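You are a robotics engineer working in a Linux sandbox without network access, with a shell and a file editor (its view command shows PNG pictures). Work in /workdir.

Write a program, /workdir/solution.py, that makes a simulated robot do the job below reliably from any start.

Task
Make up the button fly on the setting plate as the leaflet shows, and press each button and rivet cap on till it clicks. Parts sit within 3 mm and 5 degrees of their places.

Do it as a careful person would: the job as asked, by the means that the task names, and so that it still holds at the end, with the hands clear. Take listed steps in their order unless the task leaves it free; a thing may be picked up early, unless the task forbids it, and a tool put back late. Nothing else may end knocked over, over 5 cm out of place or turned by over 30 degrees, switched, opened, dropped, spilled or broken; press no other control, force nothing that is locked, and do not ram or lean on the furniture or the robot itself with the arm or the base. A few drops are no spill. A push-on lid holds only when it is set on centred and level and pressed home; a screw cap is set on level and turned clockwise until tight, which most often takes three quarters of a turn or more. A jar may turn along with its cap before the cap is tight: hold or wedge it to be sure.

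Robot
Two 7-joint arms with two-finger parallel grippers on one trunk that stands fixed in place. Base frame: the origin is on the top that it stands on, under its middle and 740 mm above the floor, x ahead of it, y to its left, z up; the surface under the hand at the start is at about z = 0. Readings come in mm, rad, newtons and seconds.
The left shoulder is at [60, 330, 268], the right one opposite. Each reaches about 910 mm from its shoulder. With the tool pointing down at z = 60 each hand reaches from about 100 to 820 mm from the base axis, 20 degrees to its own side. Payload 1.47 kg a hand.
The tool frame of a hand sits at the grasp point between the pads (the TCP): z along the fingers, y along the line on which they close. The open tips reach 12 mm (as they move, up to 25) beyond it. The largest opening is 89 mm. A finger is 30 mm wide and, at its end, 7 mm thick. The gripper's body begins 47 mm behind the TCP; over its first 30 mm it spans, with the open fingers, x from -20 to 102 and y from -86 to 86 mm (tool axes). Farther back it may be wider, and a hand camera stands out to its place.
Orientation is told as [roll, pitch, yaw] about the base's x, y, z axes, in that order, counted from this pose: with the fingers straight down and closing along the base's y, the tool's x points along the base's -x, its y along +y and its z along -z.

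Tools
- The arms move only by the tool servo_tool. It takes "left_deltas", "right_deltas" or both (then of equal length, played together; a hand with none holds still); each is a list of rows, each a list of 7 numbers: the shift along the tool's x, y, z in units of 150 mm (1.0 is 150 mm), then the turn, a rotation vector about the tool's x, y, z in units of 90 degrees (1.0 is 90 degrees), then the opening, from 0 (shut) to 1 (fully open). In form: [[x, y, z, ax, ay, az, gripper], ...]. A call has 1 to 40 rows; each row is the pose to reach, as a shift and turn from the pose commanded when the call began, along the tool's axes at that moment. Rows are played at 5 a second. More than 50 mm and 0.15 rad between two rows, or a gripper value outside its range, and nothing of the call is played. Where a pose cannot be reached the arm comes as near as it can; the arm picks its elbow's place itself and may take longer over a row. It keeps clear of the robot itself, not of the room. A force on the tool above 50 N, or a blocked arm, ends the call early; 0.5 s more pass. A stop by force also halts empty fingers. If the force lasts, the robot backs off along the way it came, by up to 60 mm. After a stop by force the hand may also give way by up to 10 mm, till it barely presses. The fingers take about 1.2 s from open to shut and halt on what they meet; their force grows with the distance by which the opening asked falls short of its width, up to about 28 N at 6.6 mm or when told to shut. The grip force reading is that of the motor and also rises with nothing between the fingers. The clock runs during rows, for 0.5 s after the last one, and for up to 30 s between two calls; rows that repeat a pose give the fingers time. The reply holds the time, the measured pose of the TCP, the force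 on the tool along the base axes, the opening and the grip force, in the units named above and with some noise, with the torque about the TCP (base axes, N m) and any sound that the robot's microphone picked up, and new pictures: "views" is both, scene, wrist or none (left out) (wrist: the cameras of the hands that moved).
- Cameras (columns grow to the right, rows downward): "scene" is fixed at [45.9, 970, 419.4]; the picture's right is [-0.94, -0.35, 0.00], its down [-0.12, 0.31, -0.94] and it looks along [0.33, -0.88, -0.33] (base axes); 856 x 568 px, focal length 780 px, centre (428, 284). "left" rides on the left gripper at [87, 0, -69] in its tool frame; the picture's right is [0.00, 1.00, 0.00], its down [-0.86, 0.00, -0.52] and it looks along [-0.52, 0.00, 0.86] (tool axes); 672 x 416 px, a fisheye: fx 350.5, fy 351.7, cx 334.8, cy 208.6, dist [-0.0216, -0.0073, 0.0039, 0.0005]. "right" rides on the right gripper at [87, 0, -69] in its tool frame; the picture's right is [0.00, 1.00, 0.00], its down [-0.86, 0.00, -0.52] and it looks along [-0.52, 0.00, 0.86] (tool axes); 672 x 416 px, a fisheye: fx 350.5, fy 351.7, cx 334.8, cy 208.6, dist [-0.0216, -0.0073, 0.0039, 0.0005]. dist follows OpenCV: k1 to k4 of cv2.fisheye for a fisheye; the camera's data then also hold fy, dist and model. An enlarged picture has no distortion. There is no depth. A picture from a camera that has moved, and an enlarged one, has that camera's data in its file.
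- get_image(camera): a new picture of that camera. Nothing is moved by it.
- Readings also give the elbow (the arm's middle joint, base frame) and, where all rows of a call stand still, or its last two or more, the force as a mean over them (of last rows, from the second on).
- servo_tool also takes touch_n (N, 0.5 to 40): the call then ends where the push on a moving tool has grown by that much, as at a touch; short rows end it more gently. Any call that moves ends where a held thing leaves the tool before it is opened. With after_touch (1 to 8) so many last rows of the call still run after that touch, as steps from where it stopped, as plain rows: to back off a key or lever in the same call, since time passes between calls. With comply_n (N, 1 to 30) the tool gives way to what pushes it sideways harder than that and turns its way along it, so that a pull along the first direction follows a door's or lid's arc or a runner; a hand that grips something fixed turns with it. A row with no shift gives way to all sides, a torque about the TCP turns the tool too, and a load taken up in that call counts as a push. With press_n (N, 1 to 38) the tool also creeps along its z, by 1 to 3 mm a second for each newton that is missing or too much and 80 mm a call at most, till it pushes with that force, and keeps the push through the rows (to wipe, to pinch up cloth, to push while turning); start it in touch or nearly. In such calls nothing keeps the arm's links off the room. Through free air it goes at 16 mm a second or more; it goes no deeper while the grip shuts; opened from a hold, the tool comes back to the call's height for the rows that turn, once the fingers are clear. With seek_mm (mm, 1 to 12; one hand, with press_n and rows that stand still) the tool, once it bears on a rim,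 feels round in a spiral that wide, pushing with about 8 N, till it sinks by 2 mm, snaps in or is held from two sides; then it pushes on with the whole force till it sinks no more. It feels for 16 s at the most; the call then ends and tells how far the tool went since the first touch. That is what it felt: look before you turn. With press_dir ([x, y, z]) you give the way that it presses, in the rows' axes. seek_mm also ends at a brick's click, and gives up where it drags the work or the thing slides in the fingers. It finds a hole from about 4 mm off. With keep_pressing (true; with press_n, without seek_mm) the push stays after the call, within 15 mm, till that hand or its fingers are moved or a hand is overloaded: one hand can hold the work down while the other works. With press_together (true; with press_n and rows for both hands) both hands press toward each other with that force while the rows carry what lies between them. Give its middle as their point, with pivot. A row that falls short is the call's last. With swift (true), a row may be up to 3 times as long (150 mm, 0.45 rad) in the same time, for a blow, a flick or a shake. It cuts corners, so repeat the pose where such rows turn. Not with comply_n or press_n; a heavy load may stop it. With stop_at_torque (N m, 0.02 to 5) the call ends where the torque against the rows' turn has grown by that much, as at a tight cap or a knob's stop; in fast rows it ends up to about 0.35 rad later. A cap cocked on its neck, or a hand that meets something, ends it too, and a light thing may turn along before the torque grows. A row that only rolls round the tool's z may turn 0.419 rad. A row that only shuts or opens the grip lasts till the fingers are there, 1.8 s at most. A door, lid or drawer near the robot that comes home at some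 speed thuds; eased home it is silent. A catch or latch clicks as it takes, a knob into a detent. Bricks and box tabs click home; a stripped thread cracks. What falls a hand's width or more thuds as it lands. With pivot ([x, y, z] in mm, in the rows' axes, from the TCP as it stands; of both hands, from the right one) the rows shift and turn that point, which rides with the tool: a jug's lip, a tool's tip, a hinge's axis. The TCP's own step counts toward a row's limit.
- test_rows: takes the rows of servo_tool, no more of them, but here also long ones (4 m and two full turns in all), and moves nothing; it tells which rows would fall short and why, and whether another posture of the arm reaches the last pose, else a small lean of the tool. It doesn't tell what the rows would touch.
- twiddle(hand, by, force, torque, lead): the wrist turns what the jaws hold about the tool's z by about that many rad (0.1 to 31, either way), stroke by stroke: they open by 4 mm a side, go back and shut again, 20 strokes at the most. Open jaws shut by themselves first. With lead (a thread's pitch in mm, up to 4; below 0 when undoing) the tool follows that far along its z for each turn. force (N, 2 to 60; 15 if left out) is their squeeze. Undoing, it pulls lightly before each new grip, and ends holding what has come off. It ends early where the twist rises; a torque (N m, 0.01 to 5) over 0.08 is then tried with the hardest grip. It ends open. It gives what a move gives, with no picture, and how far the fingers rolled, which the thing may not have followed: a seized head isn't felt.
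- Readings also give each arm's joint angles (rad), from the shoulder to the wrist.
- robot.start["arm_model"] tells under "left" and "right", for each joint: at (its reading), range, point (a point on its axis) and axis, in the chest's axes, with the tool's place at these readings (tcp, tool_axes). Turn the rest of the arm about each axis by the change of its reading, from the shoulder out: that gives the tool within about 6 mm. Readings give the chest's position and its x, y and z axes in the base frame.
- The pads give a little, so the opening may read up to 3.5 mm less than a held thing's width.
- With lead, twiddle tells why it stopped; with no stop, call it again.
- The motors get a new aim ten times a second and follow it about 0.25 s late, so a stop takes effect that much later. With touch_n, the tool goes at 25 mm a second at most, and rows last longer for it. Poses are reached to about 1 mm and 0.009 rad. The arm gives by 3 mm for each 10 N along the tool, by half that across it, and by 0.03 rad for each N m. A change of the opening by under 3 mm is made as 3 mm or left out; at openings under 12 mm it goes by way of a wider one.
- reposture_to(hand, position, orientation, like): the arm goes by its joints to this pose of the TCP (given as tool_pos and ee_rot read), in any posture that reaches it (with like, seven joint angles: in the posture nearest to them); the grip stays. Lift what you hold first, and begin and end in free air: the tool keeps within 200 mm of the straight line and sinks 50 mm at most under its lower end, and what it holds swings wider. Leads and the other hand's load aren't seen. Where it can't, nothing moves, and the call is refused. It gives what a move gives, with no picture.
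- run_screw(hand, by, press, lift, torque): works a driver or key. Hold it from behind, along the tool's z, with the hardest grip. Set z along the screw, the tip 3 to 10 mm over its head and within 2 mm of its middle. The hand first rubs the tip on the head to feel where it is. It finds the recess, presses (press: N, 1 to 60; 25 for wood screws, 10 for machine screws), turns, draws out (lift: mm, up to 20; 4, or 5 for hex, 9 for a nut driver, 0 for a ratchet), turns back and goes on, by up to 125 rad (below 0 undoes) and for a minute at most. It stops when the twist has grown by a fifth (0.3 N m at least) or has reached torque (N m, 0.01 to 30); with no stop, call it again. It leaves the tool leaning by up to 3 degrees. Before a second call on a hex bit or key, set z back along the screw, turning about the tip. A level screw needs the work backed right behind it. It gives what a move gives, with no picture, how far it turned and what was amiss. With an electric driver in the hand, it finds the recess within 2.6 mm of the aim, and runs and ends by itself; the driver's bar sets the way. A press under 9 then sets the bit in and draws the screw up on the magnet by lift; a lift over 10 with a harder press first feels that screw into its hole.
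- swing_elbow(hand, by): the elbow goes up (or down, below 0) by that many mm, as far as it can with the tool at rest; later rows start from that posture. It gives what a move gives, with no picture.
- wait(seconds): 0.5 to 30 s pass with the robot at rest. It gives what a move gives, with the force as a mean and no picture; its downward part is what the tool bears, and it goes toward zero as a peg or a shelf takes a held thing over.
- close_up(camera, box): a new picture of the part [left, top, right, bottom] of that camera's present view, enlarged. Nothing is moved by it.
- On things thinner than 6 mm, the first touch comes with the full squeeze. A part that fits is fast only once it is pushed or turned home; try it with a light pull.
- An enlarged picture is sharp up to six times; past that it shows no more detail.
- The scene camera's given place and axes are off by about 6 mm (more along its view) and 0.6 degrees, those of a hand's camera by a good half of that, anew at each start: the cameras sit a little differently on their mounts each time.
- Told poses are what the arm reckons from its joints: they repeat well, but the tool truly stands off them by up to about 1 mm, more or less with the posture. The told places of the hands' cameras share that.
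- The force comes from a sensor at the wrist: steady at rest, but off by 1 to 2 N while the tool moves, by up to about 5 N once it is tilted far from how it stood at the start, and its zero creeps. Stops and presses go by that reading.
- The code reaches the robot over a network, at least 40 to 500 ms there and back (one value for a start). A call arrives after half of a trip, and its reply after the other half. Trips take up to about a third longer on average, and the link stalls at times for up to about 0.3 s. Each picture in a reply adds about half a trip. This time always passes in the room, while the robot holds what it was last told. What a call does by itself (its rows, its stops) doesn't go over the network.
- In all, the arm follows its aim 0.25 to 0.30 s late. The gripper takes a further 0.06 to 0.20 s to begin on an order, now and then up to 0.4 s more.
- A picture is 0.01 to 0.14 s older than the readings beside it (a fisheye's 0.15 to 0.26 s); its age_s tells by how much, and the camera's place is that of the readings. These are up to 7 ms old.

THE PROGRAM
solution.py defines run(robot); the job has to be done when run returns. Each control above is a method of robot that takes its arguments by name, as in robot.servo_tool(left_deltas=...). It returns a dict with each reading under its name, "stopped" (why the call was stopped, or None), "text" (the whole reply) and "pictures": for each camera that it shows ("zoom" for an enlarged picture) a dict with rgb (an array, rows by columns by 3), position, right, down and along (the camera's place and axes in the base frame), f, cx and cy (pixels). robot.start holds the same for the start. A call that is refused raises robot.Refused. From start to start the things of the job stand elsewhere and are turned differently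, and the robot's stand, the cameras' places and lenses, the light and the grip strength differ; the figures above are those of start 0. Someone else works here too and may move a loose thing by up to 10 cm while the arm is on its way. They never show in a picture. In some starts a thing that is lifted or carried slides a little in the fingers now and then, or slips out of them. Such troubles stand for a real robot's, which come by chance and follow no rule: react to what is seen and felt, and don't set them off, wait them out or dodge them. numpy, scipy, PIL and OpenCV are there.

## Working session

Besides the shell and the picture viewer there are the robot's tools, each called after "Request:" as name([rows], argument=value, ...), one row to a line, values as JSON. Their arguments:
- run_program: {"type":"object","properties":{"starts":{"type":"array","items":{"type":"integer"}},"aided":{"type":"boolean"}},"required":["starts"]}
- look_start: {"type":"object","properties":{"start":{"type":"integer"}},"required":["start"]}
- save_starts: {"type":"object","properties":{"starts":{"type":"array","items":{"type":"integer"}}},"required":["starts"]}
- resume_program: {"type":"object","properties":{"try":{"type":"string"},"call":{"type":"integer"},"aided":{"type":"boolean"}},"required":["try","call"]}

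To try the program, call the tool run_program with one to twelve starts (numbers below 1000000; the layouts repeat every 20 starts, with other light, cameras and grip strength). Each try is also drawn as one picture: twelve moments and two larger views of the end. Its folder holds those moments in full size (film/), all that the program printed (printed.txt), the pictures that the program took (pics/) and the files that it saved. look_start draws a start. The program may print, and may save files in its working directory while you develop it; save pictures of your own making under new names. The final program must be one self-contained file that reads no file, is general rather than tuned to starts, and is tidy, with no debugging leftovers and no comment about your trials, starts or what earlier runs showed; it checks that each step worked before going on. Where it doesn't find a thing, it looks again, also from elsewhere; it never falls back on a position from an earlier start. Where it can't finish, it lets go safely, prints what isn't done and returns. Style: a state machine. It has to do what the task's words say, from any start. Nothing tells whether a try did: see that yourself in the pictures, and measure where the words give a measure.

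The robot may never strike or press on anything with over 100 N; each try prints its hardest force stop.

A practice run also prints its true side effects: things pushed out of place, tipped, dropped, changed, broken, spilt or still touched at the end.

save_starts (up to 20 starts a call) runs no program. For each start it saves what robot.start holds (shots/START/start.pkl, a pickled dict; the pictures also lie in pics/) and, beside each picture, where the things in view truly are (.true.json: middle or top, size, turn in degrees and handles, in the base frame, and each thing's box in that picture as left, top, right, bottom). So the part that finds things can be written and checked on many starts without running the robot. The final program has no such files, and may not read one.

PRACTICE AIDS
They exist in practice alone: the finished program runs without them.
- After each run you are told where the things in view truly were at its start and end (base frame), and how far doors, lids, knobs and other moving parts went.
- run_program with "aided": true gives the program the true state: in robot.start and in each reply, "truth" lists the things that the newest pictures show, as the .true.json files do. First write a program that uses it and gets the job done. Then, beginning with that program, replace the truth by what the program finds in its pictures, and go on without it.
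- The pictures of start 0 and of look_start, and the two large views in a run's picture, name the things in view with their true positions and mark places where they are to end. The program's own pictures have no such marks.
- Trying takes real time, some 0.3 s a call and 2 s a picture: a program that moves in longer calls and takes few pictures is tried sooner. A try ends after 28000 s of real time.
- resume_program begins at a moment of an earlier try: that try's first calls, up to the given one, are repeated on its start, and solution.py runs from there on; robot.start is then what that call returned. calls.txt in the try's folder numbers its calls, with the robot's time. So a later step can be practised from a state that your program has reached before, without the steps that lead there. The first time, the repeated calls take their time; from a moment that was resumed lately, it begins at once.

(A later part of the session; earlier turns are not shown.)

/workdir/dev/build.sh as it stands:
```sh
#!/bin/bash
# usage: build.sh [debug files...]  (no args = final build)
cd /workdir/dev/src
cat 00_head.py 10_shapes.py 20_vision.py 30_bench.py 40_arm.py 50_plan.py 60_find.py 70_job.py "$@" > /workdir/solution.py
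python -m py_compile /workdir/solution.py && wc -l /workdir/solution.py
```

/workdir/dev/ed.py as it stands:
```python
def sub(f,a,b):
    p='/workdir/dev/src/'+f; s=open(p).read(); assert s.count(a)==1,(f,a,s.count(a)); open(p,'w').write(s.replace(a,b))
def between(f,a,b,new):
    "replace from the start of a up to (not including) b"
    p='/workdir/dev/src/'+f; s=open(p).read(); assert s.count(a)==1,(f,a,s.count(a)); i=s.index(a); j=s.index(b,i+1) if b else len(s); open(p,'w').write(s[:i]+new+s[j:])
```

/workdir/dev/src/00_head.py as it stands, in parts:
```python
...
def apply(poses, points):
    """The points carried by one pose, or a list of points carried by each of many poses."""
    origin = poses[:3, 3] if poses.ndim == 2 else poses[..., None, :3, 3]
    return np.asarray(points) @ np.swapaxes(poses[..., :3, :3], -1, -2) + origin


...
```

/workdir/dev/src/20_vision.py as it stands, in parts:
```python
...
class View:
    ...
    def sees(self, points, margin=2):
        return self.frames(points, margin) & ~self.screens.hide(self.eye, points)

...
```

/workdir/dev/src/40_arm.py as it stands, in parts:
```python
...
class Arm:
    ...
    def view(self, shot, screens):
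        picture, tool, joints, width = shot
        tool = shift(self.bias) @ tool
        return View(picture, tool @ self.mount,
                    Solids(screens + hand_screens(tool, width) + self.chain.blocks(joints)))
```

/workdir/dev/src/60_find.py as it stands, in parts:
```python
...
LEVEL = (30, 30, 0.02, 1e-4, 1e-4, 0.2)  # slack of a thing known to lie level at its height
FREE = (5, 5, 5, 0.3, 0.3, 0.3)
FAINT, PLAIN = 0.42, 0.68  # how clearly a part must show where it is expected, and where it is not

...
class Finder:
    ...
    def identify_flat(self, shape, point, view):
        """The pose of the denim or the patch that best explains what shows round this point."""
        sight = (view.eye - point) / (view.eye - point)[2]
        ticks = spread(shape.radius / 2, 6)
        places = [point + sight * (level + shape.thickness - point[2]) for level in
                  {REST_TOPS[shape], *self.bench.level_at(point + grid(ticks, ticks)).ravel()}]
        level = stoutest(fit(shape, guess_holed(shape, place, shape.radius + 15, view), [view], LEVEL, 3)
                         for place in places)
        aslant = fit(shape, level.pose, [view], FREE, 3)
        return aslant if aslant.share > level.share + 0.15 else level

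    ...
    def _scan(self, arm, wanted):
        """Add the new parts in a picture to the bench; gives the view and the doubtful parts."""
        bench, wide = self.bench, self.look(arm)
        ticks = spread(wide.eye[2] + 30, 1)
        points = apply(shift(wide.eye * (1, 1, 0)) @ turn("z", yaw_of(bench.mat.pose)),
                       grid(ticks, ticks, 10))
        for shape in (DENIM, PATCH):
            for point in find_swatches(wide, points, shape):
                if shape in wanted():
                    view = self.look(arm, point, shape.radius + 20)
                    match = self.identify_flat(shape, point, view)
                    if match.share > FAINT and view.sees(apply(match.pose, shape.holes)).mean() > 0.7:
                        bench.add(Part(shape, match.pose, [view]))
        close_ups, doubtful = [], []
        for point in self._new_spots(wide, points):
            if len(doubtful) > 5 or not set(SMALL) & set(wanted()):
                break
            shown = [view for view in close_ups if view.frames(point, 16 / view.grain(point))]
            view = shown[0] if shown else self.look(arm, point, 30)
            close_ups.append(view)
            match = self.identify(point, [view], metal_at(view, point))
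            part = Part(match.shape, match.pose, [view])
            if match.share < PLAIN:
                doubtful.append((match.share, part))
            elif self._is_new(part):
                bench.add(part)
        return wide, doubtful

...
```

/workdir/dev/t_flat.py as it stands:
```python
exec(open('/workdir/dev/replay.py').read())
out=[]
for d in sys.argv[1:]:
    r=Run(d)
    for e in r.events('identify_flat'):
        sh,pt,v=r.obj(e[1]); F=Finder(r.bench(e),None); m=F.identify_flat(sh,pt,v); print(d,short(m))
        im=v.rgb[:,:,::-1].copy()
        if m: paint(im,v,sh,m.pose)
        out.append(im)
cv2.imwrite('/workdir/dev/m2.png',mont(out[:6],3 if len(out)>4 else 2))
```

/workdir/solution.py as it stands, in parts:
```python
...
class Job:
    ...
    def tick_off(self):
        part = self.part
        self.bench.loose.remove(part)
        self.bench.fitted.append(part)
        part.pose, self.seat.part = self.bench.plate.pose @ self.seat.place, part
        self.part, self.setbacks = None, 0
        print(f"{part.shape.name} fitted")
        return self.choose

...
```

View /workdir/dev/m1.png

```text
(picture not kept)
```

```bash
cd /workdir && python - <<'EOF'
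import sys; sys.path.insert(0,'dev')
from ed import *
sub('60_find.py','shape.radius + 15, view), [view], LEVEL, 1)','shape.radius + 15, view), [view], LEVEL, 3)')
sub('60_find.py','if match.share > 0.55 and view.sees(apply(match.pose, shape.holes))','if match.share > FAINT and view.sees(apply(match.pose, shape.holes))')
sub('60_find.py','FAINT, PLAIN = 0.45, 0.68','FAINT, PLAIN = 0.42, 0.68')
sub('70_job.py','''        print(f"{part.shape.name} fitted")\n''','')
EOF
python dev/t_flat.py 006_start6 006_start2; dev/build.sh 90_debug.py
```

```text
006_start6 leather patch[410.1 -39.   24. ]/0 s=0.66 e=45
006_start6 denim[348.1 372.9  27. ]/0 s=0.44 e=28
006_start2 leather patch[412.1 -38.3  24. ]/0 s=0.73 e=57
006_start2 denim[350.9 373.2  27. ]/0 s=0.70 e=138
006_start2 denim[347.9 634.    4. ]/0 s=0.13 e=-56
006_start2 denim[408.1 530.9  27. ]/0 s=0.00 e=0
1884 /workdir/solution.py
```

Request:
run_program(starts=[1,2,7], aided=true)

```text
start 1: the program ran to its end; ended at 678 s after 398 calls; force stops 0; side effects: none; picture: runs/007_start1/film.png
truly, at the start (base frame, mm): button tack middle [245.0, -55.0, 15.0], turned -90.0 degrees; button tack middle [257.0, -90.0, 15.0], turned -90.0 degrees; button tack middle [508.0, -137.0, 15.0], turned 1.0 degrees; button tack middle [275.0, -261.0, 6.0], turned 11.0 degrees; button tack middle [252.0, -228.0, 15.0], turned -134.0 degrees; rivet post middle [405.0, -35.0, 16.0], turned -56.0 degrees; rivet post middle [498.0, -7.0, 16.0], turned -24.0 degrees; denim fly piece middle [399.0, 323.0, 25.0], turned -90.0 degrees; leather patch middle [460.0, -90.0, 23.0], turned 0.0 degrees; jeans button middle [310.0, -50.0, 14.0], turned -90.0 degrees; jeans button middle [325.0, -88.0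, 14.0], turned -90.0 degrees; jeans button middle [351.0, -135.0, 14.0], turned 104.0 degrees; jeans button middle [213.0, 29.0, 14.0], turned -95.0 degrees; jeans button middle [310.0, -228.0, 14.0], turned -114.0 degrees; rivet cap middle [473.0, -242.0, 4.0], turned -116.0 degrees; rivet cap middle [390.0, -243.0, 4.0], turned 91.0 degrees
truly, at the end (base frame, mm): rivet post middle [279.0, 180.0, 26.0], turned -78.0 degrees; denim fly piece middle [320.0, 104.0, 23.0], turned -90.0 degrees; leather patch middle [299.0, 181.0, 26.0], turned 90.0 degrees; jeans button middle [366.0, 104.0, 30.0], turned -58.0 degrees; jeans button middle [365.0, 142.0, 30.0], turned -44.0 degrees; jeans button middle [365.0, 66.0, 30.0], turned 148.0 degrees; jeans button middle [365.0, 180.0, 30.0], turned -66.0 degrees; jeans button middle [365.0, 28.0, 30.0], turned -145.0 degrees; rivet cap middle [279.0, 180.0, 32.0], turned -39.0 degrees; rivet cap middle [320.0, 181.0, 32.0], turned 61.0 degrees; small blue jeans middle [399.0, 634.0, 30.0], its own corners (two of the hem, then the upper outer ends) [[392.0, 645.0, 2.0], [315.0, 637.0, 6.0], [296.0, 580.0, 16.0], [393.0, 693.0, 61.0]], the middle of its top edge [402.0, 622.0, 37.0], 22% lying open
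pick: the fingers met something beside the rivet cap
pick: the fingers met something beside the rivet cap
The button fly is made up.
clock 678 real 1024 views 104

start 2: the program ran to its end; ended at 553 s after 284 calls; force stops 0; side effects: none; picture: runs/007_start2/film.png
truly, at the start (base frame, mm): button tack middle [195.0, -5.0, 15.0], turned -90.0 degrees; button tack middle [207.0, -40.0, 15.0], turned -90.0 degrees; button tack middle [326.0, -147.0, 15.0], turned 30.0 degrees; button tack middle [193.0, -190.0, 6.0], turned -36.0 degrees; button tack middle [225.0, -190.0, 6.0], turned -66.0 degrees; rivet post middle [391.0, 64.0, 16.0], turned 15.0 degrees; rivet post middle [326.0, 25.0, 16.0], turned -40.0 degrees; denim fly piece middle [349.0, 373.0, 25.0], turned -90.0 degrees; leather patch middle [410.0, -40.0, 23.0], turned 0.0 degrees; jeans button middle [260.0, 0.0, 14.0], turned -90.0 degrees; jeans button middle [171.0, 88.0, 14.0], turned -62.0 degrees; jeans button middle [324.0, -98.0, 14.0], turned 17.0 degrees; jeans button middle [451.0, -130.0, 14.0], turned 52.0 degrees; jeans button middle [138.0, -56.0, 5.0], turned 79.0 degrees; rivet cap middle [435.0, -183.0, 6.0], turned 180.0 degrees; rivet cap middle [361.0, -171.0, 13.0], turned 127.0 degrees
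truly, at the end (base frame, mm): button tack middle [315.0, 154.0, 25.0], turned -70.0 degrees; button tack middle [315.0, 117.0, 25.0], turned 5.0 degrees; denim fly piece middle [270.0, 153.0, 23.0], turned -90.0 degrees; leather patch middle [410.0, -40.0, 23.0], turned 0.0 degrees; jeans button middle [260.0, 0.0, 14.0], turned -90.0 degrees; jeans button middle [171.0, 88.0, 14.0], turned -62.0 degrees; jeans button middle [324.0, -98.0, 14.0], turned 17.0 degrees; jeans button middle [451.0, -130.0, 14.0], turned 52.0 degrees; jeans button middle [138.0, -56.0, 5.0], turned 79.0 degrees; rivet cap middle [435.0, -183.0, 6.0], turned 180.0 degrees; rivet cap middle [361.0, -171.0, 13.0], turned 127.0 degrees; small blue jeans middle [348.0, 684.0, 30.0], its own corners (two of the hem, then the upper outer ends) [[342.0, 695.0, 2.0], [265.0, 687.0, 6.0], [246.0, 630.0, 16.0], [343.0, 743.0, 61.0]], the middle of its top edge [352.0, 672.0, 37.0], 22% lying open
approach: the rivet post is no longer where it was
align: the plate's ring is not where it was
align: the plate's ring is not where it was
align: the plate's ring is not where it was
align: the plate's ring is not where it was
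align: the plate's ring is not where it was
align: the plate's ring is not where it was
align: the plate's ring is not where it was
align: the plate's ring is not where it was
align: the plate's ring is not where it was
align: the plate's ring is not where it was
align: the plate's ring is not where it was
align: the plate's ring is not where it was
Not fitted: 1 x denim, 1 x leather patch, 5 x button, 2 x rivet cap
clock 552 real 671 views 85

start 7: the program ran to its end; ended at 1005 s after 713 calls; force stops 0; side effects: none; picture: runs/007_start7/film.png
truly, at the start (base frame, mm): button tack middle [195.0, -5.0, 15.0], turned -90.0 degrees; button tack middle [207.0, -40.0, 15.0], turned -90.0 degrees; button tack middle [147.0, -5.0, 3.0], turned 22.0 degrees; button tack middle [109.0, -90.0, 6.0], turned 95.0 degrees; button tack middle [187.0, -194.0, 6.0], turned 134.0 degrees; rivet post middle [423.0, 193.0, 16.0], turned 45.0 degrees; rivet post middle [377.0, 61.0, 16.0], turned -154.0 degrees; denim fly piece middle [349.0, 373.0, 25.0], turned -90.0 degrees; leather patch middle [410.0, -40.0, 23.0], turned 0.0 degrees; jeans button middle [260.0, 0.0, 14.0], turned -90.0 degrees; jeans button middle [438.0, -96.0, 14.0], turned 119.0 degrees; jeans button middle [304.0, -86.0, 14.0], turned 7.0 degrees; jeans button middle [357.0, -179.0, 14.0], turned 96.0 degrees; jeans button middle [378.0, -87.0, 14.0], turned 110.0 degrees; rivet cap middle [385.0, -148.0, 13.0], turned -13.0 degrees; rivet cap middle [151.0, 63.0, 4.0], turned 27.0 degrees
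truly, at the end (base frame, mm): button tack middle [315.0, 192.0, 25.0], turned -88.0 degrees; button tack middle [315.0, 230.0, 25.0], turned -51.0 degrees; button tack middle [292.0, 108.0, 24.0], turned -161.0 degrees; button tack middle [315.0, 116.0, 25.0], turned 76.0 degrees; button tack middle [315.0, 155.0, 25.0], turned 170.0 degrees; rivet post middle [423.0, 193.0, 16.0], turned 45.0 degrees; rivet post middle [377.0, 61.0, 16.0], turned -154.0 degrees; denim fly piece middle [349.0, 373.0, 25.0], turned -90.0 degrees; leather patch middle [410.0, -40.0, 23.0], turned 0.0 degrees; jeans button middle [260.0, 0.0, 14.0], turned -90.0 degrees; jeans button middle [438.0, -96.0, 14.0], turned 119.0 degrees; jeans button middle [304.0, -86.0, 14.0], turned 7.0 degrees; jeans button middle [357.0, -179.0, 14.0], turned 96.0 degrees; jeans button middle [378.0, -87.0, 14.0], turned 110.0 degrees; rivet cap middle [385.0, -148.0, 13.0], turned -13.0 degrees; rivet cap middle [151.0, 63.0, 4.0], turned 27.0 degrees
check: the plate's ring is not where it was
pick: stopped in row 6 (left hand): the held thing left the tool; the commanded pose is now the measured one
check: the plate's ring is not where it was
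pick: the fingers met something beside the tack
lower: the tack stops 2.0 mm above its seat
set_down: the tack has left the fingers
search: stopped (left hand): the held thing left the tool; the commanded pose is now the measured one
lower: the tack stops 2.7 mm above its seat
Not fitted: 2 x tack, 2 x rivet post, 1 x denim, 1 x leather patch, 5 x button, 2 x rivet cap
clock 1005 real 1373 views 272
```

```bash
cd /workdir; wc -l dev/src/*.py
```

```text
  109 dev/src/00_head.py
  136 dev/src/10_shapes.py
  252 dev/src/20_vision.py
  131 dev/src/30_bench.py
  225 dev/src/40_arm.py
  291 dev/src/50_plan.py
  287 dev/src/60_find.py
  373 dev/src/70_job.py
   80 dev/src/90_debug.py
    5 dev/src/91_survey.py
 1889 total
```

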